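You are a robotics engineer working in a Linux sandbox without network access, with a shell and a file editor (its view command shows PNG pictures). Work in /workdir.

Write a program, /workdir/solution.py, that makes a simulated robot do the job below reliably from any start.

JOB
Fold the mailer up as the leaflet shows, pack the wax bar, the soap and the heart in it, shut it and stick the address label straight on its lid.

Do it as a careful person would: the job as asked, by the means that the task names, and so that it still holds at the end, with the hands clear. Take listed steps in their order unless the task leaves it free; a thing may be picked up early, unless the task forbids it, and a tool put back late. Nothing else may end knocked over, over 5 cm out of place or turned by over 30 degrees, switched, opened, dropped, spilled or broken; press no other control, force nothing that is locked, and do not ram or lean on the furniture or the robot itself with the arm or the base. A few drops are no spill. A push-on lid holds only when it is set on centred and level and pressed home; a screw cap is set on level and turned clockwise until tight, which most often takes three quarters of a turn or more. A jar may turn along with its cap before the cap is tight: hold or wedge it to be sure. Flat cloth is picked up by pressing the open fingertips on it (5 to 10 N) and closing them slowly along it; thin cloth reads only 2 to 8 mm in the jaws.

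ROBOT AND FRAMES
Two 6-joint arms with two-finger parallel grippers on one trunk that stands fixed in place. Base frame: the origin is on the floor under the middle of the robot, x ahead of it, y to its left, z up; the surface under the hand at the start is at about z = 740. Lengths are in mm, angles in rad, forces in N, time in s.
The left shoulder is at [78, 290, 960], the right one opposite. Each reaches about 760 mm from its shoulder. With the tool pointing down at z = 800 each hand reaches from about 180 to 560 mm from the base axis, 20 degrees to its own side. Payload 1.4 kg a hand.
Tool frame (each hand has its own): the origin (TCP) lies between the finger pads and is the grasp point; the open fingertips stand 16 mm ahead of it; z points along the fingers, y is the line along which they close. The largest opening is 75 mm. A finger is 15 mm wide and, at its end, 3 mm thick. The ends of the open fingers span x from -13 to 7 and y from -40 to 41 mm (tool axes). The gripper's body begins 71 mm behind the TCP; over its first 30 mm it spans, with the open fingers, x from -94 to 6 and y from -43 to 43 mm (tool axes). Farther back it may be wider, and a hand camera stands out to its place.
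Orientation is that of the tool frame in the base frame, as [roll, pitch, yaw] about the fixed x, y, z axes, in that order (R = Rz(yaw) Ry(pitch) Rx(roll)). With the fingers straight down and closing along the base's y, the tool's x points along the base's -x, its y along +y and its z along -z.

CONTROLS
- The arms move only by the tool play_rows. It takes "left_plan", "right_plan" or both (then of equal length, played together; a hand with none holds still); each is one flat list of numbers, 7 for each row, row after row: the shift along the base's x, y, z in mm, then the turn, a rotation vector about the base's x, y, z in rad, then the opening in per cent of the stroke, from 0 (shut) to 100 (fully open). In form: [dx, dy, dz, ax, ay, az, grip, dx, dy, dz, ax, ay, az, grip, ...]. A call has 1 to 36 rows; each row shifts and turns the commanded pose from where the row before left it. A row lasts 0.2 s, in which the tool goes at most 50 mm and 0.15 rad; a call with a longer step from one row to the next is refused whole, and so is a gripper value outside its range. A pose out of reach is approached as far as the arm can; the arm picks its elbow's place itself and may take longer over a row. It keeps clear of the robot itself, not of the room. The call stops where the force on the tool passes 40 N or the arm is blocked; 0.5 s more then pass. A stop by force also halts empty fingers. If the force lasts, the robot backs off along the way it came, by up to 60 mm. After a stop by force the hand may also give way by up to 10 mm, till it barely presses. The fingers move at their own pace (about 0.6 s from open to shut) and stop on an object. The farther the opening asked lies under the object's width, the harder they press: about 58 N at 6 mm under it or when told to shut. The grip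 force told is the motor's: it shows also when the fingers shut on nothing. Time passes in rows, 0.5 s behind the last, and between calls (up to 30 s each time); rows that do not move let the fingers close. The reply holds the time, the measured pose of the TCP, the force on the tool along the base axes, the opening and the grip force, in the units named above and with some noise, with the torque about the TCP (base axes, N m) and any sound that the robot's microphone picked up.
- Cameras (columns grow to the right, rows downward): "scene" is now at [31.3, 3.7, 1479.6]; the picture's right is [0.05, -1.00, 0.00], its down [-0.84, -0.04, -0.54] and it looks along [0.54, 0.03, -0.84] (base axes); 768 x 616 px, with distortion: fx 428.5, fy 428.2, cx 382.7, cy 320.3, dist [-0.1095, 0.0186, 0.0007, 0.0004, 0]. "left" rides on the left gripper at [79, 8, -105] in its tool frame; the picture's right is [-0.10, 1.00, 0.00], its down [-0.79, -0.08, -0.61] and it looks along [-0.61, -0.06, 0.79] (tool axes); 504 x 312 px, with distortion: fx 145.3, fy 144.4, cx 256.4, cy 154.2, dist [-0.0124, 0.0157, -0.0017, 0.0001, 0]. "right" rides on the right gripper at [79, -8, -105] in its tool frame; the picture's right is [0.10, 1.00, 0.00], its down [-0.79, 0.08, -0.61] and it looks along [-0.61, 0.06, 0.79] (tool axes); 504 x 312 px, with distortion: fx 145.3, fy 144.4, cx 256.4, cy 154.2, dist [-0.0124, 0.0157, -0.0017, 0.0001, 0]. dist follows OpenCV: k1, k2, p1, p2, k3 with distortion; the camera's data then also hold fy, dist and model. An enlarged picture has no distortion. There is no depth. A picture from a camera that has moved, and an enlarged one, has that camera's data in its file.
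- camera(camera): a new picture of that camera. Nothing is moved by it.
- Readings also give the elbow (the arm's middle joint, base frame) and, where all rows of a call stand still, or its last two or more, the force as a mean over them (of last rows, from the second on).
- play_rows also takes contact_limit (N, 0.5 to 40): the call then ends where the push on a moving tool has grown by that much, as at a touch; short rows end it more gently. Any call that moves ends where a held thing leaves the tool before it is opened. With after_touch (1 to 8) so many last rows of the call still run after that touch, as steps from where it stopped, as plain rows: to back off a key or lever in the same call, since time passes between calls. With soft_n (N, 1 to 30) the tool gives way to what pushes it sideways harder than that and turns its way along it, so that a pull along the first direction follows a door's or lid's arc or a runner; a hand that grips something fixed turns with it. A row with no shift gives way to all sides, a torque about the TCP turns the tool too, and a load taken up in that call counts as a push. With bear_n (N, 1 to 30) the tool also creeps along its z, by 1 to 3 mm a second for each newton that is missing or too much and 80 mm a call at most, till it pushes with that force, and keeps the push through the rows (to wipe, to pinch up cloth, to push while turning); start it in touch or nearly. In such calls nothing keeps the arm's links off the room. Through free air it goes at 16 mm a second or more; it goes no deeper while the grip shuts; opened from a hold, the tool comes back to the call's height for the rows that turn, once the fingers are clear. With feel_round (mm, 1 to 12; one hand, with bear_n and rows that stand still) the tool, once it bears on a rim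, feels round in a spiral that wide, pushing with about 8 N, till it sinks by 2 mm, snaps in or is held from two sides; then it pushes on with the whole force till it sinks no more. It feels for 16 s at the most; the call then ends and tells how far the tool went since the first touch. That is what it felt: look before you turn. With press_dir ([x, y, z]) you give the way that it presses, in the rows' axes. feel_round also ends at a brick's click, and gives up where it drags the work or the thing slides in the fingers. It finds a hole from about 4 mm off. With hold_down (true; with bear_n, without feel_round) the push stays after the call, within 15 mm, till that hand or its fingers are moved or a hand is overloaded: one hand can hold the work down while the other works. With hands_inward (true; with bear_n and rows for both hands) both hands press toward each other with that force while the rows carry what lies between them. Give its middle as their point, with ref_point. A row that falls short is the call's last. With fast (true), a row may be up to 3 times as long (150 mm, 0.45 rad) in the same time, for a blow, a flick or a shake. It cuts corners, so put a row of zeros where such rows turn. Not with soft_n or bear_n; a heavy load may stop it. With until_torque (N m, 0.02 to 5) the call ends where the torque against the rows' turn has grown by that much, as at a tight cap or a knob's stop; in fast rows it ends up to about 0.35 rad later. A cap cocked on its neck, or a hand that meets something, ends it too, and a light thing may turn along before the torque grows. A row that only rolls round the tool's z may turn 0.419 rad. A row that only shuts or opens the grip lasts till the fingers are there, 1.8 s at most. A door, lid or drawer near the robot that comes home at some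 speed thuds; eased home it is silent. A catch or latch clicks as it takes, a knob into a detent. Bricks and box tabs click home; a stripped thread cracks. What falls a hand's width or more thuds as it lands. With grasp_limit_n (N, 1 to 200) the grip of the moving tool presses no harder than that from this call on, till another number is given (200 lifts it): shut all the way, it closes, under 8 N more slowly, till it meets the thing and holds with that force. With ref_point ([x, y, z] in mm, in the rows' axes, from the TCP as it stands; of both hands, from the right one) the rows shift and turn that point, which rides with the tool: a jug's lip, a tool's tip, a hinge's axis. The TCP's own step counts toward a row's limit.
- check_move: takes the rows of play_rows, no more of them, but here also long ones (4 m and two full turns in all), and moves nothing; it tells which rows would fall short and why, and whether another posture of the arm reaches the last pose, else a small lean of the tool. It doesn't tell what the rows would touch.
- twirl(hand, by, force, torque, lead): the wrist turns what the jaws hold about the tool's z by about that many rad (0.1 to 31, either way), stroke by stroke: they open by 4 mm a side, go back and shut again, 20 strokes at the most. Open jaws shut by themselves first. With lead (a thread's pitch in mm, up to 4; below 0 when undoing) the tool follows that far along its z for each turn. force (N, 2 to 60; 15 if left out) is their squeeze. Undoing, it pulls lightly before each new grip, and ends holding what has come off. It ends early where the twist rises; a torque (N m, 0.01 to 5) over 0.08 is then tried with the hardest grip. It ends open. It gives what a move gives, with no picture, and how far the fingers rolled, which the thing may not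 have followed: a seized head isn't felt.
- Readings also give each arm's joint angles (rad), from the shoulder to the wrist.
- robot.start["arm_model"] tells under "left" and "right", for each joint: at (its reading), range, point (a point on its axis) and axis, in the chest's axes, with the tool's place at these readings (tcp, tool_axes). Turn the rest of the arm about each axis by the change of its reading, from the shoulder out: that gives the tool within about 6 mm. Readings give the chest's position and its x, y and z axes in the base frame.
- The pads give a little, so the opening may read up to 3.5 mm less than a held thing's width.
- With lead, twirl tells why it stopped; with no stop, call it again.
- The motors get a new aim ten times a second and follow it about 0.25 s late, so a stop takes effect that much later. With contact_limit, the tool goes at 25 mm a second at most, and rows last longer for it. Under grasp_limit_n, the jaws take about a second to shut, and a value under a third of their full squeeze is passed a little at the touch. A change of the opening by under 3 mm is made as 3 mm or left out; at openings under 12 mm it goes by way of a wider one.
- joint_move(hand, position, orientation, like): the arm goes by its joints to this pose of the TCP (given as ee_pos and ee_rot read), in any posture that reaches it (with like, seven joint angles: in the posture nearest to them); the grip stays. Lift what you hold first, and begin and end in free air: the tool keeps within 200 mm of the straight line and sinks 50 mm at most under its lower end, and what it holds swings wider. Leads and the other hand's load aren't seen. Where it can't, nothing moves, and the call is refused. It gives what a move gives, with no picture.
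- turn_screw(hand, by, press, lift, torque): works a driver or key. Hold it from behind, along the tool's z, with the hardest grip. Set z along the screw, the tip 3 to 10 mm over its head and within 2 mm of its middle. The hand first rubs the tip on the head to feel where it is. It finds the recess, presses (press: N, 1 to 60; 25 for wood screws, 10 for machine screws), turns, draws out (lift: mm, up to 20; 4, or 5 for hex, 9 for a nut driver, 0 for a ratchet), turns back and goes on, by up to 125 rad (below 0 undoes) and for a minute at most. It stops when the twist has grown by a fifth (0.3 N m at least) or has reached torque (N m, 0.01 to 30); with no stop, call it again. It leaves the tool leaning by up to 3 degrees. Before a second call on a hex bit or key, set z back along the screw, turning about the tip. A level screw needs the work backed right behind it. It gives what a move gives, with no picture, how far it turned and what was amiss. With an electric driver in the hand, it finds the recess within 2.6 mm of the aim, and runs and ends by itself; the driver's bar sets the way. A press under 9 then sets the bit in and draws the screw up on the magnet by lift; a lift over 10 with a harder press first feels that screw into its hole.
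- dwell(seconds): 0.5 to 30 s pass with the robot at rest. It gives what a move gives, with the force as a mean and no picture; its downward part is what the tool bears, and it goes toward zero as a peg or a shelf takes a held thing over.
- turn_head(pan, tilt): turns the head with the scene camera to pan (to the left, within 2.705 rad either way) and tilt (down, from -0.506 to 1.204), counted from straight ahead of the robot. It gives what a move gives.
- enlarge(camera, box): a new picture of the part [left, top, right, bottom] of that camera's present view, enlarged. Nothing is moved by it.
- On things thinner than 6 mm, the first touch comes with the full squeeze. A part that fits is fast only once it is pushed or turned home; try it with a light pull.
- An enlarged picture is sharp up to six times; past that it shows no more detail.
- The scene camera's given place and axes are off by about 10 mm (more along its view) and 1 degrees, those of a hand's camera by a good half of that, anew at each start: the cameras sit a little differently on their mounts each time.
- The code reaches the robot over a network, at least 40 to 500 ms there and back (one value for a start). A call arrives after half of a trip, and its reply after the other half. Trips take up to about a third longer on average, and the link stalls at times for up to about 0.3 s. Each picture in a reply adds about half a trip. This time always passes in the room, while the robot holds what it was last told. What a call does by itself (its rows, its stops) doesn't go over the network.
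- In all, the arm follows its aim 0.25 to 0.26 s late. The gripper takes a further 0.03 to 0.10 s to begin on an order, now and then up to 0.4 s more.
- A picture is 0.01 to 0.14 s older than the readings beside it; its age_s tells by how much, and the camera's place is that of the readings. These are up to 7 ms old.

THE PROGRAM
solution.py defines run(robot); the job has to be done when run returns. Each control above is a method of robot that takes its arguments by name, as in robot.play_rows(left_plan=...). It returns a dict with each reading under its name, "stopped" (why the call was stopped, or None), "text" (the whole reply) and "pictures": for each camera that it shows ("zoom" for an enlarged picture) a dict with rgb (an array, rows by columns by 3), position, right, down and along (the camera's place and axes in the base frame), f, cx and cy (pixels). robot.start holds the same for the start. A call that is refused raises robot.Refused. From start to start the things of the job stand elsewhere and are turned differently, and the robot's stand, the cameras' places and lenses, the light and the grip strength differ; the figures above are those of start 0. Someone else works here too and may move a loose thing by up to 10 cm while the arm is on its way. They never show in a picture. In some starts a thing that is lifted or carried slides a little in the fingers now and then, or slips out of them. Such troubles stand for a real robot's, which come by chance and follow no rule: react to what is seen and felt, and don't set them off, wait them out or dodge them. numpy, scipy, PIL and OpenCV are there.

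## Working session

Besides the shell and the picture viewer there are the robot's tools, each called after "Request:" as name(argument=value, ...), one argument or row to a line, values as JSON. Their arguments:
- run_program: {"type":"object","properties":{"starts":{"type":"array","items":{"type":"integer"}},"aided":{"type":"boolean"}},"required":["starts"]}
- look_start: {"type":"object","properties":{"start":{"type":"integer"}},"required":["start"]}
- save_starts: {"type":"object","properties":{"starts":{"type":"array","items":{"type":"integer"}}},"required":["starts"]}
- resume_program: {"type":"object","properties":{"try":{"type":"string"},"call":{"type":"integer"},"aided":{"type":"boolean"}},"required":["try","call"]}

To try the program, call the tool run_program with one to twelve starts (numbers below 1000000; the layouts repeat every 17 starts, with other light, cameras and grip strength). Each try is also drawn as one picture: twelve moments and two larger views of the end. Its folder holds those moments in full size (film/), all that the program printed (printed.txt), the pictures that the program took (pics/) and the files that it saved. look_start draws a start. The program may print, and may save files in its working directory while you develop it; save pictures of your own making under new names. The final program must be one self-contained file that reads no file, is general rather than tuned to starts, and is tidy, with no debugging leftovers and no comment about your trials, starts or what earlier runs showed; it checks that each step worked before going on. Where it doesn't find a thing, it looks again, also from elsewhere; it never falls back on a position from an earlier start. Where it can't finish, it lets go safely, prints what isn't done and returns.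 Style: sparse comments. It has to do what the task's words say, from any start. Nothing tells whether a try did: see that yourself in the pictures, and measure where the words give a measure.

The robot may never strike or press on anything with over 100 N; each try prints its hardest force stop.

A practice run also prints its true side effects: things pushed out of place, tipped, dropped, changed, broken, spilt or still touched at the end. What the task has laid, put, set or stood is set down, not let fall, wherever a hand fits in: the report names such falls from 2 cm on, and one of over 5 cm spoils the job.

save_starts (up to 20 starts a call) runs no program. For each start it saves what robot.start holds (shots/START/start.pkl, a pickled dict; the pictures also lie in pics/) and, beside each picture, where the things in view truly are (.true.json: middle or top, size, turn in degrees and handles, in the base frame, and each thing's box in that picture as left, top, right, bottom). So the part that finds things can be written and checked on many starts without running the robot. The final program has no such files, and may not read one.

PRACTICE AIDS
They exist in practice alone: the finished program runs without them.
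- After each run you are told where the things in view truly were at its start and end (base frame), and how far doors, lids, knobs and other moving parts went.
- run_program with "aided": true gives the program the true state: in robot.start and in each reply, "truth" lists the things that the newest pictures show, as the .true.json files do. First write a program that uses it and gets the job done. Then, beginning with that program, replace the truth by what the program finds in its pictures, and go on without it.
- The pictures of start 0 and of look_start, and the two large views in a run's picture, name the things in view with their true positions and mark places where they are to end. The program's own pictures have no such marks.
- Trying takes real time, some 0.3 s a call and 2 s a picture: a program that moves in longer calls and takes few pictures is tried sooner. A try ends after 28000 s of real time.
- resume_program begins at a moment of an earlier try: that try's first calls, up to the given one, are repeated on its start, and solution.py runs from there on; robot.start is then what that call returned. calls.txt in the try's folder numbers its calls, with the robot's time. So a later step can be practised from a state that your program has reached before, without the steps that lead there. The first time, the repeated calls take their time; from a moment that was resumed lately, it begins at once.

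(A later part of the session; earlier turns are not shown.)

```bash
cd /workdir && cat src/fold.py src/main.py
```

```text
GRIP = 15


def get_under_lid(b, up, push):
    """Rolls a finger under the end of the tuck and lifts the lid on it. Tells whether the lid came up."""
    rig, offset = b.rig, up * Z

    def roll(p, lean, force=(0, 0, 0), lean_x=0):
        return b.way(p + offset, (lean_x, lean, 180), force, off=(0, -2, 0))

    def lifted(angle, lean, y=293, push=push, lean_x=0):
        p = b.on("tuck", (-30, y, 0), {"back": angle, "lid": angle, "tuck": angle / 4})[0]
        inward = unit(vec(-30, 59, 0) - p)
        return roll(p, lean, push * inward + 0.1 * angle * np.cross(inward, X), lean_x)

    before, edge = vec(-30, 301, 0), vec(-30, 294, 0)
    b.go(L, roll(before + (0, 2, 45), -20))
    rig.move({L: [roll(before + (0, 1, 15), -20), roll(before, -20), roll(before, -20, (0, 0, -2))]}, 8); Q(b, 'table', None, [L])
    rig.move({L: [roll(edge, -20, force) for force in ((0, -1, -2), (0, -4, -2), (0, -4, -1.5))]}, 4)
    rig.move({L: roll(edge, -20, (0, -3, -1))}, 4); Q(b, 'edge', None, [L])
    felt = (rig.tip(L) - roll(edge, -20).t[:3, 3]) @ b.mailer.place[:3, :3]
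    offset = offset + np.clip(felt * (0, 1, 0.6), (0, -6, -1), (0, 0, 2))
    rig.move({L: [roll(edge, -5, (0, -3, -0.5)), lifted(0.5, 5), lifted(1.5, 20), lifted(2.5, 56), lifted(4, 62, 275, 1)]}, 4); Q(b, 'rolled', None, [L])
    rig.move({L: [lifted(8, 62, 275, 0, -20), b.way((-30, 255, 80), (-33, 65, 183))]}, 8); Q(b, 'under', (0, 90, 10), [L])
    return b.look(("back", 0, 40), ("lid", 0, 30), ("tuck", 0, 20))["back"] > 6


def raise_back(b, most):
    """Lifts the lid on a finger and pushes the back wall over."""
    rig = b.rig

    def at(angle, force=0.0):
        return b.push("back", {"back": angle}, (-30, 104, -1.5), (0, max(135 - angle, 5), 180), force)

    b.press(R, (-25, -42, 2), (-1, -53, 179), 15)
    if b.mailer.angle["back"] < 25:
        expect(any(get_under_lid(b, *how) for how in ((1, 3.5), (2, 5), (0, 4.5))), "the finger doesn't get under the lid")
        arc = ((226, 91, (-32, 72, 185)), (181, 87, (-28, 72, 185)), (135, 87, (-24, 71, 180)), (102, 80, (-15, 57, 180)), (73, 68, (-10, 45, 180)))
        rig.move({L: [b.way((-30, y, z), lean) for y, z, lean in arc]}, 10)
    else:
        b.go(L, Way(backed(at(b.mailer.angle["back"] - 20).t, 50), 0))
    rig.move({R: Way(force=-20 * Z)})
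    rig.move({L: [at(a, 2) for a in (85, 100, 112, 125)] + [at(138, 8), at(most, 12)]}, 12)
    rig.ask("dwell", seconds=4); Q(b, 'over', (0, 50, 40), [L])
    rig.move({L: [at(a) for a in (140, 130, 115, 100, 85)] + [b.way((-30, 120, 50), (-10, 55, 180)), b.way((-30, 200, 120), (-10, 45, 180))]}, 14)
    b.mailer = b.mailer.bent({"back": 85, "lid": 0, "tuck": 0, "left back ear": -15, "right back ear": -15})
    b.leave(R)


def raise_front(b):
    rig, a = b.rig, b.mailer.angle
    grab = b.push("tuck", {}, (-30, 275, CARD / 2), (-25, 90 - a["back"] - a["lid"] - a["tuck"], 180), gap=50)
    b.approach(L, Way(backed(grab.t, 50), 50))
    rig.move({L: grab}, 15)
    rig.grip(L, 0, grasp_limit_n=GRIP)
    expect(rig.width(L) > 1, "the tuck is not in the fingers")
    level_again = b.carry(L, level(425, 45, -25), about(PANELS["back"].crease, -24))
    low = (0, -54, 180)
    b.go(R, b.way((-35, -140, 40), low))
    rig.move({R: [b.way((-35, -135, 7), low), b.way((-35, -102, 5), low)]}, 12)
    rig.move({L: level_again}, 10)
    b.leave(L, 50, 10, gap=40)
    b.press(L, (-30, 16, 2), (-22, 3, 180), 22, 16)
    b.look(("front", 5, 35), ("back", 65, 95))
    over_front(b)


def over_front(b):
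    rig = b.rig

    def at(angle, force=0):
        return b.push("front", {"front": angle}, (-35, -102, -1.5), (0, -curve(angle, {110: 56, 130: 50}), 180), force)

    b.fold(R, [at(a, curve(a, {20: 4, 40: 6, 90: 6, 110: 3.5, 130: 3.5, 140: 8})) for a in range(20, 141, 10)]); S(b, 'over')
    rig.move({R: [at(a) for a in (130, 110, 90, 65)] + [b.way((-35, -140, 75), (0, -45, 180))]}, 14)
    b.leave(L)


def hold_front(b, x, lean):
    """Pinches the front wall with the hand that doesn't work on this side, and stands the wall up."""
    rig, hand, angle = b.rig, b.holder, b.mailer.angle["front"]
    grab = b.push("front", {}, (x, -96, CARD / 2), (lean, 0, 180), gap=36)
    grab.t = pose(grab.t[:3, 3], about(b.mailer.crease("front"), angle - 90)[:3, :3] @ grab.t[:3, :3])
    b.approach(hand, Way(backed(grab.t, 25, 35), 36))
    rig.move({hand: grab}, 12)
    rig.grip(hand, 0, grasp_limit_n=GRIP)
    expect(rig.width(hand) > 1, "the front wall is not in the fingers")
    if angle < 86:
        rig.move({hand: about(b.mailer.crease("front"), 87 - angle) @ grab.t})
        b.mailer.angle["front"] = 87


def fold_ears(b):
    rig, hand = b.rig, b.worker
    ears = {"front ear": ((137, -92, -2), {0: (35, -18, -6), 40: (41, -22, -12), 80: (52, -7, -11), 120: (46, 5, -10), 160: (36, 10, -10)}),
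            "back ear": ((140, 85, -2), {30: (55, 5, -70), 60: (60, -6, -68), 75: (57, -16, -45), 90: (54, -12, -15),
                                         120: (43, -20, -10), 160: (39, -25, -18)})}
    for ear, (p, leans) in ears.items():
        def at(angle, force=0.0):
            return b.push(ear, {ear: angle}, p, curve(angle, leans), force)

        now = b.mailer.angle[b.name(ear)]
        if now > 82:
            continue
        before = at(now - 25)
        b.go(hand, Way(backed(before.t, 45, 15), 0))
        rig.move({hand: [before, at(now, 1)]}, 12)
        b.fold(hand, [at(a, curve(a, {75: 2.0, 100: 1.2})) for a in (*range(0, 151, 15), 160) if a > now + 5]); S(b, ear)
        rig.move({hand: [at(a) for a in (150, 125, 100)] + [shifted(backed(at(85).t, 20), 50 * Z)]}, 14); S(b, 'rest')
        b.mailer.angle[b.name(ear)] = 98


def side_way(b, outer, over, force=0.0):
    """The inner finger on the side flap, with the outer wall at one angle and the inner wall turned on from it by another."""
    total = outer + over
    gap = curve(total, {70: 0, 110: 60, 180: 60, 225: 44, 250: 28})
    lean = curve(total, {30: 50, 70: 40, 100: 30, 180: 20, 225: 10, 250: 3})
    top = min(0.7 * over, 90)
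    return b.push("inner", {"outer": outer, "top": top, "inner": over - top}, (208, -35, -1.5), (lean, curve(total, {60: 0, 120: -10}), -90), force,
                  gap=gap, off=(0, gap / 2, 0))


def raise_side(b):
    """Raises the outer side wall and breaks the creases at its top."""
    rig, hand = b.rig, b.worker
    held = rig.way[b.holder].t
    rig.move({b.holder: shifted(pose(held[:3, 3], turn(b.mailer.place[:3, 1], -6 * b.side) @ held[:3, :3]), 22 * Z)}, 10)
    low = (49, 0, -90)
    b.go(hand, b.way((255, -38, 40), low))
    rig.move({hand: [b.way((246, -38, 8), low), b.way((212, -38, 7), low)]}, 12); Q(b, 'under')
    rig.move({b.holder: [held, Way(force=-12 * Z)]}, 8); Q(b, 'down')
    b.fold(hand, [side_way(b, a, 10, 1.5) for a in range(10, 91, 16)] + [side_way(b, 90, a, 3) for a in range(25, 101, 15)], 2)
    Q(b, 'up')
    back = [side_way(b, *a) for a in ((90, 80), (80, 55), (60, 35), (35, 25))]
    rig.move({hand: back + [shifted(back[-1].t, 60 * Z)]}, 14); Q(b, 'rest')


def stand_back(b):
    """Pushes the back wall upright by the lid's wing; only then do its ears fit under the side wall's top."""
    rig, hand, back = b.rig, b.worker, b.mailer.angle["back"]

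    def at(angle, force=0.0):
        return b.push("wing", {"back": angle}, (120, 184, -1), (55, -12, 0), force, gap=60, off=(0, -30, 0))

    b.go(hand, Way(backed(at(back - 6).t, 45), 60))
    rig.move({hand: [at(back - 6), at(back, 0.5), at(91, 1.2), at(91, 1.2)]}, 5); Q(b, 'stand', (0, 60, 60))
    rig.move({hand: [at(80), backed(at(80).t, 45)]}, 8)


def roll_side(b):
    """Holds the outer wall shut with one finger, rolls the inner wall over with the other and squeezes the two together."""
    rig, hand = b.rig, b.worker

    def cup(over, outer=90, force=(-2, 0, -3)):
        top = min(0.65 * over, 90)
        angles = {"outer": outer, "top": top, "inner": over - top}
        inner = b.on("inner", (207, -35, 0), angles)[0]
        outer = b.on("outer", (98.25 + curve(over, {50: 54, 90: 42, 135: 28, 160: 22}), -35, 0), angles)[0]
        dx, _, dz = outer - inner
        return b.way((inner + outer) / 2, (math.degrees(math.atan2(-dz, dx)), -12, -90), force, math.hypot(dx, dz))

    def astride(gap, z, lean=0, force=(-0.5, 0, 0)):
        return b.way((98.5 + (62 - z) * max(-lean, 0) * DEG - max(gap, 9) / 2, -35, z), (lean, -12, -90), force, gap)

    first = cup(60, 85, (0, 0, 0))
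    before = pose(apply(about(b.mailer.crease(b.name("outer")), b.mailer.angle[b.name("outer")] - 95), first.t[:3, 3]), first.t[:3, :3])
    b.go(hand, Way(shifted(before, b.mailer.place[:3, :3] @ (36 * b.side, 0, 12)), first.gap))
    rig.move({hand: [before, first, cup(65, 90, (-2, 0, -1))]}, 10, grasp_limit_n=25); Q(b, 'cup')
    b.fold(hand, [cup(over) for over in range(80, 129, 16)], 0); Q(b, 'over')
    rig.move({hand: [astride(44, 26, 12), astride(40, 13), astride(40, 13, -11)]}, 5)
    for squeeze in (4, 6, 8):
        rig.move({hand: astride(31, 13, -11)}, 5, grasp_limit_n=25); Q(b, 'low')
        closing = [astride(22, 13, -9), astride(12, 13.5, -5), astride(0, 14, -1)] + [astride(0, 14, 2)] * 2 + [astride(0, 14)] * 3
        rig.move({hand: closing}, 2); Q(b, 'shut')
        draw_down(b, squeeze)
        if rig.clicked:
            break
    rig.move({hand: [Way(gap=20), Way(shifted(rig.way[hand].t, 3 * Z), 40), Way(shifted(rig.way[hand].t, 35 * Z), 60),
                     b.way((110, -35, 125), (15, -12, -90), gap=70)]}, 12, grasp_limit_n=GRIP); Q(b, 'off')


def draw_down(b, squeeze):
    """Slides a light grip down the rolled wall, which draws its tabs into the slots."""
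    rig, hand = b.rig, b.worker
    wall = apply(inv(b.mailer.place), rig.tip(hand))[0] * b.side

    def along(z, gap, force=0):
        return b.way((wall, -35, z), (0, -12, -90), (0, 0, -force), gap)

    rig.move({hand: [Way(gap=15)] * 2 + [along(18, 15)]}, 8); Q(b, 'open')
    rig.grip(hand, 0, grasp_limit_n=squeeze); Q(b, 'light')
    rig.move({hand: [along(5, 0, 19), along(5, 0, 19), along(5, 0)]}, 3); Q(b, 'down')


def seat_side(b):
    """Presses the side wall's top home, at other places too as long as the tabs haven't clicked."""
    rig, hand = b.rig, b.worker

    def at(x, z):
        return b.way((x, -22, z), (-2, -18, 0))

    b.approach(hand, at(93, 90))
    for x in (93, 90, 95):
        rig.move({hand: [Way(), at(x, 74)]}, 8)
        rig.settle(hand, at(x, 74).t[:3, 3])
        rig.move({hand: [Way(shifted(rig.way[hand].t, -9 * Z), force=-f * Z) for f in (0, 5)]}, 6); Q(b, 'on')
        for force in (12, 19):
            rig.move({hand: Way(force=-force * Z)}); Q(b, 'f%d' % force)
        if rig.clicked:
            break
    b.leave(hand); Q(b, 'off')


def survey(rig):
    """Finds the table and the blank, and fits the cameras and the arms to it."""
    rig.travel({h: Way(PARK[h], 0) for h in HANDS})
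    rig.look_at(vec(450, 0, TABLE))
    for _ in range(3):
        blank = find_flat_blank([rig.scene_view()], OUTLINE)[0]
        view = rig.close_up(apply(blank, (0, 60, 0)), 340)
        if locate_camera(view, blank, OUTLINE, (30, 20, 12, 8, 5, 3, 3)) is None:
            continue
        rig.scene_fix = inv(view.given) @ view.pose
        if all(calibrate_arm(rig, h, blank) for h in HANDS) and lies_at(see_flat(rig), blank, 3):
            break
    else:
        raise Failed("the flat mailer is not to be made out")
    shift = -np.append(np.mean([arm.x[6:8] for arm in rig.arm.values()], 0), 0)
    for hand, arm in rig.arm.items():
        arm.x[6:9] += shift
        rig.way[hand] = Way(shifted(rig.way[hand].t, shift), 0)
    rig.scene.pose = shifted(rig.scene.pose, shift)
    rig.scene_fix = inv(rig.scene.given) @ rig.scene.pose
    edge = find_table_edge(rig.scene); log('survey', edge, find_left_edge(rig.scene, edge), shift, brief(Mailer(blank)))
    return Bench(rig, Mailer(shifted(blank, shift)), edge, find_left_edge(rig.scene, edge))


TRIES = 4
PACKING = level(417, 45, -60)
FRONT, BACK, LID = ("front", 70, 100), ("back", 55, 100), ("lid", -12, 14)


def back_wall(b):
    if b.mailer.angle["back"] < 10:
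        b.mailer = slide_flat(b.rig, see_flat(b.rig), level(max(390, b.edge + 140), -10, 0), b.edge)
    raise_back(b, 156 + 3 * b.tries)
    b.park()
    angle = b.look(("back", 0, 90), ("left back ear+right back ear", -24, 2))
    expect(angle["back"] > 83.5 - 0.5 * b.tries, "the back wall doesn't stay up")


def front_wall(b):
    raise_front(b)
    b.park()
    expect(b.look(("front", 0, 120), BACK)["front"] > 68, "the front wall doesn't stay up")


def hold_at(b, place, x, press=8, lean=-40):
    if b.parked(b.holder):
        hold_front(b, x, lean)
    move_to(b, place, press)


def move_to(b, place, press=8):
    b.carry(b.holder, place)
    b.rig.move({b.holder: Way(force=-press * Z)})


def release(b):
    b.leave(b.holder, 30, 40, gap=36)
    b.park(b.holder)


def ears(b, hand, place):
    b.turn_to(hand)
    hold_at(b, place, -58)
    b.look(FRONT, BACK)
    fold_ears(b)
    b.park(hand)
    release(b)
    angle = b.look(FRONT, BACK, ("front ear", 0, 140), ("back ear", -20, 140))
    expect(min(angle[b.name("front ear")], angle[b.name("back ear")]) > 82, "an ear doesn't stay in")


def side_wall(b, hand, raised_at, rolled_at):
    b.turn_to(hand)
    outer, rolled = b.name("outer"), ("outer+top+inner", 40, 90)
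    if b.mailer.angle[outer] < 30:
        hold_at(b, raised_at, -20)
        if b.look(FRONT, BACK)["back"] < 84:
            stand_back(b)
        raise_side(b)
        b.park(hand)
        move_to(b, rolled_at, 10)
        b.mailer = b.mailer.bent({b.name("top"): 49, b.name("inner"): 4})
        expect(b.look(("outer", 0, 90), BACK)[outer] > 30, "the outer wall doesn't stay up")
    else:
        hold_at(b, rolled_at, -20, 10)
        b.look(FRONT, BACK)
    for _ in range(3):
        b.rig.clicked &= b.mailer.angle[outer] > 75
        if b.mailer.angle["back"] < 84:
            stand_back(b)
        roll_side(b)
        b.park(hand)
        b.mailer = b.mailer.bent({b.name("front ear"): 90, b.name("back ear"): 90})
        if b.look(rolled, BACK)[outer] > 75:
            break
    release(b)
    expect(b.look(FRONT)[outer] > 75, "the inner wall doesn't stay rolled in")
    seat_side(b)
    b.park(hand)
    expect(b.look(rolled, FRONT, BACK)[outer] > 84 and b.rig.clicked, "the tabs haven't clicked home")


def tuck(b):
    b.turn_to(R)
    hold_at(b, level(435, 95, -90), -45, 10, -46)
    b.look(("lid", -10, 10))
    fold_tuck(b)
    b.park(R)
    expect(b.look(LID, ("tuck", 0, 56))["tuck"] > 25, "the tuck doesn't stay folded")
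    b.mailer = b.mailer.bent({"tuck": 48})


def wing(b, hand, place):
    b.turn_to(hand)
    hold_at(b, place, -45, 10, -46)
    b.look(LID)
    fold_wing(b, 158 + 5 * b.tries)
    b.park(hand)
    if hand == L:
        b.carry(b.holder, PACKING)
    release(b)
    expect(b.look(LID, ("wing", 0, 110))[b.name("wing")] > 82, "the wing doesn't stay folded")


def bring_back(b):
    b.turn_to(L)
    if not lies_at(b.mailer, PACKING, 28):
        hold_at(b, PACKING, -45, 8, -46)
        release(b)
        b.look()


def pack(b):
    """Sets the wax bar and the soap down side by side, parts them and sets the heart between them, or else on them."""
    parted = drawn = 0
    for _ in range(12):
        inside = packed(b)
        left = [n for n in GOODS if n not in inside]
        astray = [x for n, x in inside.items() if abs(x) + GRASPS[n][0][3] / 2 > 80]
        if not left and (not astray or drawn == 2):
            return
        bring_back(b)
        if not left:
            draw_in(b, astray[0])
            drawn += 1
        elif left[0] != "heart":
            pack_good(b, left[0], {"wax bar": -35, "soap": 33}[left[0]], see_goods(b, left))
        else:
            low, high = inside["wax bar"] + 20.5, inside["soap"] - 23.5
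            if high - low < 52 and parted < 2:
                make_room(b, (low + high) / 2, 47 + 6 * parted)
                parted += 1
            else:
                pack_good(b, "heart", (low + high) / 2, see_goods(b, left), THICK if high - low < 48 else 7)
        b.look()
    raise Failed("the goods don't stay in the mailer")


def shut(b):
    expect(b.mailer.angle["lid"] < 25, "the lid has sprung back half way")
    bring_back(b)
    down = shut_lid(b)
    b.go(L, b.way((110, 0, 190), (45, 0, 0), gap=62))
    from_side = b.rig.hand_view(L, [130, 30, 380, 185])
    hidden = arm_mask(from_side, shapes_now(b.rig))
    b.park()
    b.mailer = b.mailer.bent({"lid": 90.5, "tuck": 89})
    b.look()
    lid = scan_crease(from_side, hidden, b.mailer, ["lid"], (0, 90), ["tuck"]).angle["lid"]; log('lid', lid); keep(overlay(from_side, b.mailer, hidden))
    if lid < 75 or not down:
        b.mailer = b.mailer.bent({"lid": lid})
        raise Failed("the lid doesn't stay shut")


def label(b):
    stick_label(b, take_label(b))


STEPS = (("moving the goods aside", clear_goods),
         ("raising the back wall", back_wall),
         ("raising the front wall", front_wall),
         ("folding the right ears", ears, R, level(400, 45, -90)),
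         ("folding the left ears", ears, L, level(385, 0, -90)),
         ("rolling the left wall", side_wall, L, level(400, 0, -90), level(400, 0, -90)),
         ("rolling the right wall", side_wall, R, level(400, 150, -90), level(400, 60, -90)),
         ("folding the tuck", tuck),
         ("folding the right wing", wing, R, level(390, 50, -90)),
         ("folding the left wing", wing, L, level(380, -45, -90)),
         ("packing the goods", pack),
         ("shutting the lid", shut),
         ("sticking the label on", label),
         ("checking the label", check_label))


def let_go(b):
    rig = b.rig
    if rig.way[L].gap == 0 and rig.width(L) > 35 and b.mailer.angle["left wing"] > 60:
        set_down(b, shifted(rig.way[L].t, (TABLE + 8 - rig.tip(L)[2]) * Z), rig.width(L))
    for hand in (b.worker, b.holder):
        if not b.parked(hand):
            b.leave(hand, 30, 40, gap=min(rig.width(hand) + 20, 75))
            b.park(hand)


def carry_out(b, step, *arguments):
    """Does a step. Where it fails, the hands let go, and it is begun again from what is seen then."""
    for b.tries in range(TRIES):
        try:
            if b.tries:
                b.look()
            return step(b, *arguments)
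        except (Failed, b.rig.robot.Refused) as failure:
            print("Trouble:", failure); log('RETRY', failure)
            let_go(b)
    raise Failed("it failed again and again")


def run(robot):
    todo = list(STEPS)
    try:
        b = survey(Rig(robot))
        while todo:
            carry_out(b, *todo[0][1:])
            todo.pop(0)
        print("The mailer is folded, packed, shut and labelled.")
    except (Failed, robot.Refused) as failure:
        print(f"Stopped, as {failure}. Not done:", ", ".join(name for name, *_ in todo))
```

Request:
run_program(
  starts=[63,64,65,66,67,57,61,56,68,69,70,71],
  aided=true,
)

```text
start 63: the program ran to its end; ended at 1180 s after 560 calls; force stops 0; side effects: none; picture: runs/084_start63/film.png
truly, at the start (base frame, mm): mailer middle [423.0, 71.0, 741.0], turned -116.0 degrees; wax bar middle [403.0, 400.0, 748.0], turned 97.0 degrees; mailer inside top [426.0, 70.0, 743.0], turned -116.0 degrees; soap middle [519.0, 449.0, 748.0], turned 68.0 degrees; heart middle [590.0, 315.0, 748.0], turned -78.0 degrees; address label middle [386.0, -350.0, 815.0], turned -126.0 degrees; mailer right front ear middle [290.0, 1.0, 741.0], turned to -0.0 degrees (shut 90.0, open 0.0); mailer right wall top middle [351.0, -77.0, 741.0], turned to 0.0 degrees (shut 90.0, open 0.0); mailer right outer wall middle [367.0, -46.0, 741.0], turned to -0.0 degrees (shut 90.0, open 0.0); mailer right inner wall middle [337.0, -108.0, 741.0], turned to 0.0 degrees (shut 90.0, open 0.0); mailer front wall middle [341.0, 110.0, 741.0], turned to 0.0 degrees (shut 90.0, open 0.0); mailer right back ear middle [451.0, -76.0, 741.0], turned to 0.0 degrees (shut 90.0, open 0.0); mailer back wall middle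 [505.0, 32.0, 741.0], turned to -0.0 degrees (shut 90.0, open 0.0); mailer right lid wing middle [537.0, -106.0, 741.0], turned to 0.0 degrees (shut 90.0, open 0.0); mailer left front ear middle [395.0, 219.0, 741.0], turned to -0.0 degrees (shut 90.0, open 0.0); mailer left outer wall middle [479.0, 189.0, 741.0], turned to -0.0 degrees (shut 90.0, open 0.0)
truly, at the end (base frame, mm): mailer middle [419.0, 56.0, 741.0], turned -59.0 degrees; mailer inside top [422.0, 58.0, 743.0], turned -59.0 degrees; soap middle [449.0, 14.0, 751.0], turned 37.0 degrees; heart middle [414.0, 53.0, 751.0], turned -59.0 degrees; address label middle [431.0, 43.0, 804.0], turned -60.0 degrees; label feeder middle [420.0, -374.0, 777.0], turned -126.0 degrees; mailer left wall top middle [370.0, 137.0, 805.0], turned to 89.6 degrees (shut 90.0, open 0.0); mailer left outer wall middle [368.0, 140.0, 773.0], turned to 89.6 degrees (shut 90.0, open 0.0); mailer left back ear middle [398.0, 154.0, 771.0], turned to 89.5 degrees (shut 90.0, open 0.0); mailer left inner wall middle [372.0, 134.0, 774.0], turned to 89.7 degrees (shut 90.0, open 0.0); mailer left lid wing middle [375.0, 131.0, 779.0], turned to 89.1 degrees (shut 90.0, open 0.0); mailer left front ear middle [342.0, 120.0, 772.0], turned to 89.5 degrees (shut 90.0, open 0.0)
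truly, parts that move: mailer right front ear turns from 90 (shut) to 0 (open) degrees: -0 at the start, -3.4 to 164.1 on the way, 89.5 at the end; mailer right wall top turns from 90 (shut) to 0 (open) degrees: 0 at the start, 0 to 99.5 on the way, 92.1 at the end; mailer right outer wall turns from 90 (shut) to 0 (open) degrees: -0 at the start, -0 to 90.5 on the way, 89.6 at the end; mailer right inner wall turns from 90 (shut) to 0 (open) degrees: 0 at the start, 0 to 103.4 on the way, 87.3 at the end; mailer front wall turns from 90 (shut) to 0 (open) degrees: 0 at the start, 0 to 136.2 on the way, 89.3 at the end; mailer right back ear turns from 90 (shut) to 0 (open) degrees: 0 at the start, -44.9 to 155 on the way, 89.5 at the end; mailer back wall turns from 90 (shut) to 0 (open) degrees: -0 at the start, -0 to 151.3 on the way, 91.1 at the end; mailer right lid wing turns from 90 (shut) to 0 (open) degrees: 0 at the start, 0 to 149.7 on the way, 89 at the end
Trouble: the label is not in the fingers

start 64: the program ran to its end; ended at 1205 s after 546 calls; force stops 0; side effects: none; picture: runs/084_start64/film.png
truly, at the start (base frame, mm): mailer middle [370.0, -96.0, 741.0], turned -71.0 degrees; wax bar middle [414.0, 265.0, 748.0], turned -58.0 degrees; mailer inside top [374.0, -95.0, 743.0], turned -71.0 degrees; soap middle [477.0, 155.0, 748.0], turned 21.0 degrees; heart middle [550.0, 289.0, 748.0], turned 126.0 degrees; address label middle [563.0, -370.0, 815.0], turned -72.0 degrees; mailer left inner wall middle [306.0, 93.0, 741.0], turned to 0.0 degrees (shut 90.0, open 0.0); mailer left wall top middle [317.0, 60.0, 741.0], turned to 0.0 degrees (shut 90.0, open 0.0); mailer left outer wall middle [329.0, 27.0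, 741.0], turned to -0.0 degrees (shut 90.0, open 0.0); mailer left back ear middle [416.0, 48.0, 741.0], turned to 0.0 degrees (shut 90.0, open 0.0); mailer front wall middle [285.0, -125.0, 741.0], turned to 0.0 degrees (shut 90.0, open 0.0); mailer left front ear middle [247.0, -10.0, 741.0], turned to -0.0 degrees (shut 90.0, open 0.0); mailer right front ear middle [325.0, -239.0, 741.0], turned to -0.0 degrees (shut 90.0, open 0.0); mailer right outer wall middle [412.0, -219.0, 741.0], turned to -0.0 degrees (shut 90.0, open 0.0); mailer left lid wing middle [505.0, 67.0, 741.0], turned to 0.0 degrees (shut 90.0, open 0.0); mailer back wall middle [456.0, -67.0, 741.0], turned to -0.0 degrees (shut 90.0, open 0.0)
truly, at the end (base frame, mm): mailer middle [419.0, 49.0, 741.0], turned -60.0 degrees; wax bar middle [390.0, 94.0, 751.0], turned 31.0 degrees; mailer inside top [422.0, 51.0, 743.0], turned -60.0 degrees; soap middle [446.0, 1.0, 751.0], turned 30.0 degrees; heart middle [428.0, 56.0, 751.0], turned 121.0 degrees; address label middle [432.0, 32.0, 804.0], turned -59.0 degrees; mailer left wall top middle [371.0, 131.0, 805.0], turned to 90.0 degrees (shut 90.0, open 0.0); mailer left outer wall middle [369.0, 134.0, 773.0], turned to 89.6 degrees (shut 90.0, open 0.0); mailer left back ear middle [398.0, 147.0, 771.0], turned to 89.5 degrees (shut 90.0, open 0.0); mailer left inner wall middle [373.0, 128.0, 774.0], turned to 89.3 degrees (shut 90.0, open 0.0); mailer left lid wing middle [375.0, 124.0, 779.0], turned to 90.1 degrees (shut 90.0, open 0.0); mailer left front ear middle [342.0, 114.0, 772.0], turned to 89.5 degrees (shut 90.0, open 0.0); label feeder middle [602.0, -358.0, 777.0], turned -72.0 degrees
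truly, parts that move: mailer left inner wall turns from 90 (shut) to 0 (open) degrees: 0 at the start, 0 to 108.2 on the way, 89.3 at the end; mailer left wall top turns from 90 (shut) to 0 (open) degrees: 0 at the start, 0 to 93.2 on the way, 90 at the end; mailer left outer wall turns from 90 (shut) to 0 (open) degrees: -0 at the start, -0 to 90.7 on the way, 89.6 at the end; mailer left back ear turns from 90 (shut) to 0 (open) degrees: 0 at the start, -44.9 to 158.6 on the way, 89.5 at the end; mailer front wall turns from 90 (shut) to 0 (open) degrees: 0 at the start, 0 to 130.9 on the way, 89.3 at the end; mailer left front ear turns from 90 (shut) to 0 (open) degrees: -0 at the start, -0 to 166.9 on the way, 89.5 at the end; mailer right front ear turns from 90 (shut) to 0 (open) degrees: -0 at the start, -0 to 164.1 on the way, 89.5 at the end; mailer right outer wall turns from 90 (shut) to 0 (open) degrees: -0 at the start, -0 to 90.5 on the way, 89.6 at the end

start 65: the program ran to its end; ended at 1321 s after 555 calls; force stops 0; side effects: none; picture: runs/084_start65/film.png
truly, at the start (base frame, mm): mailer middle [510.0, -172.0, 741.0], turned 26.0 degrees; wax bar middle [442.0, 260.0, 748.0], turned -36.0 degrees; mailer inside top [508.0, -168.0, 743.0], turned 26.0 degrees; soap middle [588.0, 295.0, 748.0], turned -150.0 degrees; heart middle [567.0, 209.0, 748.0], turned -13.0 degrees; address label middle [600.0, -397.0, 815.0], turned -56.0 degrees; mailer left back ear middle [362.0, -145.0, 741.0], turned to 0.0 degrees (shut 90.0, open 0.0); mailer left inner wall middle [331.0, -260.0, 741.0], turned to 0.0 degrees (shut 90.0, open 0.0); mailer left wall top middle [362.0, -245.0, 741.0], turned to 0.0 degrees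 (shut 90.0, open 0.0); mailer left outer wall middle [394.0, -229.0, 741.0], turned to -0.0 degrees (shut 90.0, open 0.0); mailer left lid wing middle [332.0, -59.0, 741.0], turned to 0.0 degrees (shut 90.0, open 0.0); mailer back wall middle [470.0, -91.0, 741.0], turned to -0.0 degrees (shut 90.0, open 0.0); mailer left front ear middle [441.0, -306.0, 741.0], turned to -0.0 degrees (shut 90.0, open 0.0); mailer lid middle [431.0, -11.0, 741.0], turned to -0.0 degrees (shut 90.0, open 0.0); mailer tuck flap middle [394.0, 66.0, 741.0], turned to -0.0 degrees (shut 90.0, open 0.0); mailer front wall middle [550.0, -253.0, 741.0], turned to 0.0 degrees (shut 90.0, open 0.0)
truly, at the end (base frame, mm): mailer middle [418.0, 38.0, 741.0], turned -61.0 degrees; mailer inside top [421.0, 40.0, 743.0], turned -61.0 degrees; soap middle [439.0, -8.0, 751.0], turned -150.0 degrees; heart middle [410.0, 32.0, 751.0], turned -59.0 degrees; address label middle [432.0, 23.0, 804.0], turned -62.0 degrees; mailer left wall top middle [372.0, 122.0, 805.0], turned to 89.5 degrees (shut 90.0, open 0.0); mailer left outer wall middle [370.0, 125.0, 773.0], turned to 89.6 degrees (shut 90.0, open 0.0); mailer left back ear middle [400.0, 137.0, 771.0], turned to 89.5 degrees (shut 90.0, open 0.0); mailer left inner wall middle [374.0, 119.0, 774.0], turned to 89.9 degrees (shut 90.0, open 0.0); mailer left lid wing middle [376.0, 115.0, 779.0], turned to 89.1 degrees (shut 90.0, open 0.0); mailer left front ear middle [343.0, 106.0, 772.0], turned to 89.5 degrees (shut 90.0, open 0.0)
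truly, parts that move: mailer left back ear turns from 90 (shut) to 0 (open) degrees: 0 at the start, -40.9 to 157.1 on the way, 89.5 at the end; mailer left inner wall turns from 90 (shut) to 0 (open) degrees: 0 at the start, 0 to 107.3 on the way, 89.9 at the end; mailer left wall top turns from 90 (shut) to 0 (open) degrees: 0 at the start, 0 to 92.4 on the way, 89.5 at the end; mailer left outer wall turns from 90 (shut) to 0 (open) degrees: -0 at the start, -0 to 90.7 on the way, 89.6 at the end; mailer left lid wing turns from 90 (shut) to 0 (open) degrees: 0 at the start, 0 to 152.1 on the way, 89.1 at the end; mailer back wall turns from 90 (shut) to 0 (open) degrees: -0 at the start, -0 to 150.2 on the way, 91.2 at the end; mailer left front ear turns from 90 (shut) to 0 (open) degrees: -0 at the start, -4.3 to 171.9 on the way, 89.5 at the end; mailer lid turns from 90 (shut) to 0 (open) degrees: -0 at the start, -3.7 to 91.2 on the way, 91.1 at the end

start 66: the program ran to its end; ended at 1074 s after 501 calls; force stops 0; side effects: none; picture: runs/084_start66/film.png
truly, at the start (base frame, mm): mailer middle [478.0, -89.0, 741.0], turned -35.0 degrees; wax bar middle [375.0, 274.0, 748.0], turned 34.0 degrees; mailer inside top [481.0, -86.0, 743.0], turned -35.0 degrees; soap middle [558.0, 378.0, 748.0], turned 45.0 degrees; heart middle [648.0, 253.0, 748.0], turned 164.0 degrees; address label middle [412.0, -371.0, 815.0], turned -126.0 degrees; mailer left front ear middle [328.0, -92.0, 741.0], turned to -0.0 degrees (shut 90.0, open 0.0); mailer front wall middle [426.0, -163.0, 741.0], turned to 0.0 degrees (shut 90.0, open 0.0); mailer left outer wall middle [372.0, -14.0, 741.0], turned to 0.0 degrees (shut 90.0,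 open 0.0); mailer left inner wall middle [316.0, 26.0, 741.0], turned to 0.0 degrees (shut 90.0, open 0.0); mailer left back ear middle [431.0, 54.0, 741.0], turned to 0.0 degrees (shut 90.0, open 0.0); mailer left lid wing middle [492.0, 122.0, 741.0], turned to 0.0 degrees (shut 90.0, open 0.0); mailer left wall top middle [344.0, 6.0, 741.0], turned to -0.0 degrees (shut 90.0, open 0.0); mailer right front ear middle [526.0, -232.0, 741.0], turned to -0.0 degrees (shut 90.0, open 0.0); mailer back wall middle [531.0, -15.0, 741.0], turned to -0.0 degrees (shut 90.0, open 0.0); label feeder middle [446.0, -394.0, 777.0], turned -126.0 degrees
truly, at the end (base frame, mm): mailer middle [410.0, 46.0, 741.0], turned -57.0 degrees; wax bar middle [375.0, 83.0, 751.0], turned 37.0 degrees; mailer inside top [413.0, 48.0, 743.0], turned -57.0 degrees; soap middle [425.0, -8.0, 751.0], turned 19.0 degrees; heart middle [421.0, 54.0, 751.0], turned 118.0 degrees; address label middle [412.0, -371.0, 815.0], turned -126.0 degrees; label feeder middle [446.0, -394.0, 777.0], turned -126.0 degrees; mailer left lid wing middle [364.0, 122.0, 834.0], turned to 87.4 degrees (shut 90.0, open 0.0); mailer left wall top middle [358.0, 126.0, 804.0], turned to 91.4 degrees (shut 90.0, open 0.0); mailer left back ear middle [385.0, 143.0, 771.0], turned to 89.5 degrees (shut 90.0, open 0.0); mailer left outer wall middle [357.0, 129.0, 773.0], turned to 89.6 degrees (shut 90.0, open 0.0); mailer left inner wall middle [360.0, 123.0, 773.0], turned to 88.0 degrees (shut 90.0, open 0.0); mailer left front ear middle [331.0, 108.0, 772.0], turned to 89.5 degrees (shut 90.0, open 0.0)
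truly, parts that move: mailer left front ear turns from 90 (shut) to 0 (open) degrees: -0 at the start, -1.2 to 167.5 on the way, 89.5 at the end; mailer front wall turns from 90 (shut) to 0 (open) degrees: 0 at the start, 0 to 134.8 on the way, 89.6 at the end; mailer left outer wall turns from 90 (shut) to 0 (open) degrees: 0 at the start, 0 to 90.6 on the way, 89.6 at the end; mailer left inner wall turns from 90 (shut) to 0 (open) degrees: 0 at the start, 0 to 107.9 on the way, 88 at the end; mailer left back ear turns from 90 (shut) to 0 (open) degrees: 0 at the start, -54.8 to 157.7 on the way, 89.5 at the end; mailer left lid wing turns from 90 (shut) to 0 (open) degrees: 0 at the start, 0 to 150.6 on the way, 87.4 at the end; mailer left wall top turns from 90 (shut) to 0 (open) degrees: -0 at the start, -0 to 98.8 on the way, 91.4 at the end; mailer right front ear turns from 90 (shut) to 0 (open) degrees: -0 at the start, -1.2 to 163.9 on the way, 89.5 at the end
Trouble: the lid doesn't stay shut
Trouble: the lid has sprung back half way
Trouble: the lid has sprung back half way
Trouble: the lid has sprung back half way

start 67: the program ran to its end; ended at 1208 s after 558 calls; force stops 0; side effects: none; picture: runs/084_start67/film.png
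truly, at the start (base frame, mm): mailer middle [440.0, -240.0, 741.0], turned 32.0 degrees; wax bar middle [362.0, 147.0, 748.0], turned -152.0 degrees; mailer inside top [438.0, -236.0, 743.0], turned 32.0 degrees; soap middle [234.0, 158.0, 748.0], turned 97.0 degrees; heart middle [501.0, 98.0, 748.0], turned -107.0 degrees; address label middle [459.0, -469.0, 815.0], turned -84.0 degrees; mailer left back ear middle [290.0, -227.0, 741.0], turned to 0.0 degrees (shut 90.0, open 0.0); mailer left outer wall middle [330.0, -308.0, 741.0], turned to -0.0 degrees (shut 90.0, open 0.0); mailer back wall middle [393.0, -163.0, 741.0], turned to -0.0 degrees (shut 90.0, open 0.0); mailer left wall top middle [300.0, -326.0, 741.0], turned to 0.0 degrees (shut 90.0, open 0.0); mailer left lid wing middle [252.0, -144.0, 741.0], turned to 0.0 degrees (shut 90.0, open 0.0); mailer left inner wall middle [271.0, -344.0, 741.0], turned to 0.0 degrees (shut 90.0, open 0.0); mailer lid middle [346.0, -87.0, 741.0], turned to -0.0 degrees (shut 90.0, open 0.0); mailer left front ear middle [384.0, -379.0, 741.0], turned to -0.0 degrees (shut 90.0, open 0.0); mailer front wall middle [488.0, -317.0, 741.0], turned to 0.0 degrees (shut 90.0, open 0.0); mailer tuck flap middle [301.0, -14.0, 741.0], turned to -0.0 degrees (shut 90.0, open 0.0)
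truly, at the end (base frame, mm): mailer middle [432.0, 39.0, 741.0], turned -63.0 degrees; wax bar middle [409.0, 85.0, 751.0], turned -156.0 degrees; mailer inside top [436.0, 41.0, 743.0], turned -63.0 degrees; heart middle [421.0, 38.0, 751.0], turned -65.0 degrees; address label middle [446.0, 26.0, 804.0], turned -63.0 degrees; label feeder middle [500.0, -464.0, 777.0], turned -84.0 degrees; mailer left wall top middle [389.0, 124.0, 804.0], turned to 92.0 degrees (shut 90.0, open 0.0); mailer left outer wall middle [387.0, 127.0, 773.0], turned to 89.6 degrees (shut 90.0, open 0.0); mailer left back ear middle [417.0, 138.0, 771.0], turned to 89.5 degrees (shut 90.0, open 0.0); mailer left inner wall middle [390.0, 120.0, 773.0], turned to 87.3 degrees (shut 90.0, open 0.0); mailer left lid wing middle [393.0, 117.0, 779.0], turned to 89.1 degrees (shut 90.0, open 0.0); mailer left front ear middle [359.0, 108.0, 772.0], turned to 89.5 degrees (shut 90.0, open 0.0)
truly, parts that move: mailer left back ear turns from 90 (shut) to 0 (open) degrees: 0 at the start, -35 to 160.5 on the way, 89.5 at the end; mailer left outer wall turns from 90 (shut) to 0 (open) degrees: -0 at the start, -0 to 90.7 on the way, 89.6 at the end; mailer back wall turns from 90 (shut) to 0 (open) degrees: -0 at the start, -0 to 148.8 on the way, 91.1 at the end; mailer left wall top turns from 90 (shut) to 0 (open) degrees: 0 at the start, 0 to 98.3 on the way, 92 at the end; mailer left lid wing turns from 90 (shut) to 0 (open) degrees: 0 at the start, -0.1 to 154 on the way, 89.1 at the end; mailer left inner wall turns from 90 (shut) to 0 (open) degrees: 0 at the start, 0 to 103.7 on the way, 87.3 at the end; mailer lid turns from 90 (shut) to 0 (open) degrees: -0 at the start,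 -3.5 to 91.2 on the way, 91.2 at the end; mailer left front ear turns from 90 (shut) to 0 (open) degrees: -0 at the start, -0 to 168.7 on the way, 89.5 at the end

start 57: the program ran to its end; ended at 528 s after 223 calls; force stops 0; side effects: none; picture: runs/084_start57/film.png
truly, at the start (base frame, mm): mailer middle [511.0, -165.0, 741.0], turned -28.0 degrees; wax bar middle [430.0, 254.0, 748.0], turned -119.0 degrees; mailer inside top [512.0, -161.0, 743.0], turned -28.0 degrees; soap middle [452.0, 426.0, 748.0], turned 150.0 degrees; heart middle [585.0, 244.0, 748.0], turned 115.0 degrees; address label middle [503.0, -386.0, 815.0], turned -93.0 degrees; mailer left front ear middle [362.0, -187.0, 741.0], turned to -0.0 degrees (shut 90.0, open 0.0); mailer left outer wall middle [396.0, -104.0, 741.0], turned to -0.0 degrees (shut 90.0, open 0.0); mailer left wall top middle [365.0, -88.0, 741.0], turned to 0.0 degrees (shut 90.0, open 0.0); mailer left inner wall middle [334.0, -72.0, 741.0], turned to 0.0 degrees (shut 90.0, open 0.0); mailer front wall middle [469.0, -245.0, 741.0], turned to 0.0 degrees (shut 90.0, open 0.0); mailer left back ear middle [445.0, -29.0, 741.0], turned to 0.0 degrees (shut 90.0, open 0.0); mailer back wall middle [553.0, -84.0, 741.0], turned to -0.0 degrees (shut 90.0, open 0.0); mailer right front ear middle [576.0, -300.0, 741.0], turned to -0.0 degrees (shut 90.0, open 0.0); mailer left lid wing middle [497.0, 46.0, 741.0], turned to 0.0 degrees (shut 90.0, open 0.0); label feeder middle [544.0, -389.0, 777.0], turned -93.0 degrees
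truly, at the end (base frame, mm): mailer middle [399.0, -13.0, 742.0], turned -2.0 degrees; wax bar middle [572.0, 365.0, 748.0], turned -179.0 degrees; mailer inside top [399.0, -9.0, 743.0], turned -2.0 degrees; soap middle [569.0, 456.0, 748.0], turned -167.0 degrees; heart middle [487.0, 460.0, 748.0], turned 108.0 degrees; address label middle [503.0, -386.0, 815.0], turned -93.0 degrees; mailer tuck flap middle [408.0, 251.0, 742.0], turned to -0.0 degrees (shut 90.0, open 0.0); mailer left lid wing middle [295.0, 171.0, 742.0], turned to 0.1 degrees (shut 90.0, open 0.0); label feeder middle [544.0, -389.0, 777.0], turned -93.0 degrees; mailer lid middle [405.0, 166.0, 742.0], turned to 0.0 degrees (shut 90.0, open 0.0); mailer left front ear middle [275.0, -98.0, 742.0], turned to 0.0 degrees (shut 90.0, open 0.0); mailer left back ear middle [281.0, 80.0, 742.0], turned to 0.0 degrees (shut 90.0, open 0.0); mailer front wall middle [396.0, -103.0, 742.0], turned to 0.0 degrees (shut 90.0, open 0.0)
truly, parts that move: mailer left front ear turns from 90 (shut) to 0 (open) degrees: -0 at the start, -0 to -0 on the way, 0 at the end; mailer left outer wall turns from 90 (shut) to 0 (open) degrees: -0 at the start, -0 to -0 on the way, 0 at the end; mailer left wall top turns from 90 (shut) to 0 (open) degrees: 0 at the start, 0 to 0 on the way, -0 at the end; mailer left inner wall turns from 90 (shut) to 0 (open) degrees: 0 at the start, 0 to 0 on the way, -0 at the end; mailer front wall turns from 90 (shut) to 0 (open) degrees: 0 at the start, 0 to 0 on the way, 0 at the end; mailer left back ear turns from 90 (shut) to 0 (open) degrees: 0 at the start, 0 to 0 on the way, 0 at the end; mailer back wall turns from 90 (shut) to 0 (open) degrees: -0 at the start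, -0 to -0 on the way, -0 at the end; mailer right front ear turns from 90 (shut) to 0 (open) degrees: -0 at the start, -0 to -0 on the way, 0 at the end
Trouble: the finger doesn't get under the lid
Trouble: the finger doesn't get under the lid
Trouble: the finger doesn't get under the lid
Trouble: the finger doesn't get under the lid

start 61: the program ran to its end; ended at 1182 s after 538 calls; force stops 0; side effects: none; picture: runs/084_start61/film.png
truly, at the start (base frame, mm): mailer middle [456.0, -146.0, 741.0], turned 42.0 degrees; wax bar middle [503.0, 406.0, 748.0], turned -159.0 degrees; mailer inside top [453.0, -143.0, 743.0], turned 42.0 degrees; soap middle [525.0, 119.0, 748.0], turned -34.0 degrees; heart middle [564.0, 238.0, 748.0], turned -161.0 degrees; address label middle [437.0, -408.0, 815.0], turned -79.0 degrees; label feeder middle [477.0, -400.0, 777.0], turned -79.0 degrees; mailer left inner wall middle [307.0, -279.0, 741.0], turned to 0.0 degrees (shut 90.0, open 0.0); mailer left front ear middle [425.0, -293.0, 741.0], turned to -0.0 degrees (shut 90.0, open 0.0); mailer left wall top middle [333.0, -256.0, 741.0], turned to 0.0 degrees (shut 90.0, open 0.0); mailer left outer wall middle [359.0, -233.0, 741.0], turned to -0.0 degrees (shut 90.0, open 0.0); mailer left back ear middle [306.0, -160.0, 741.0], turned to 0.0 degrees (shut 90.0, open 0.0); mailer front wall middle [516.0, -213.0, 741.0], turned to 0.0 degrees (shut 90.0, open 0.0)
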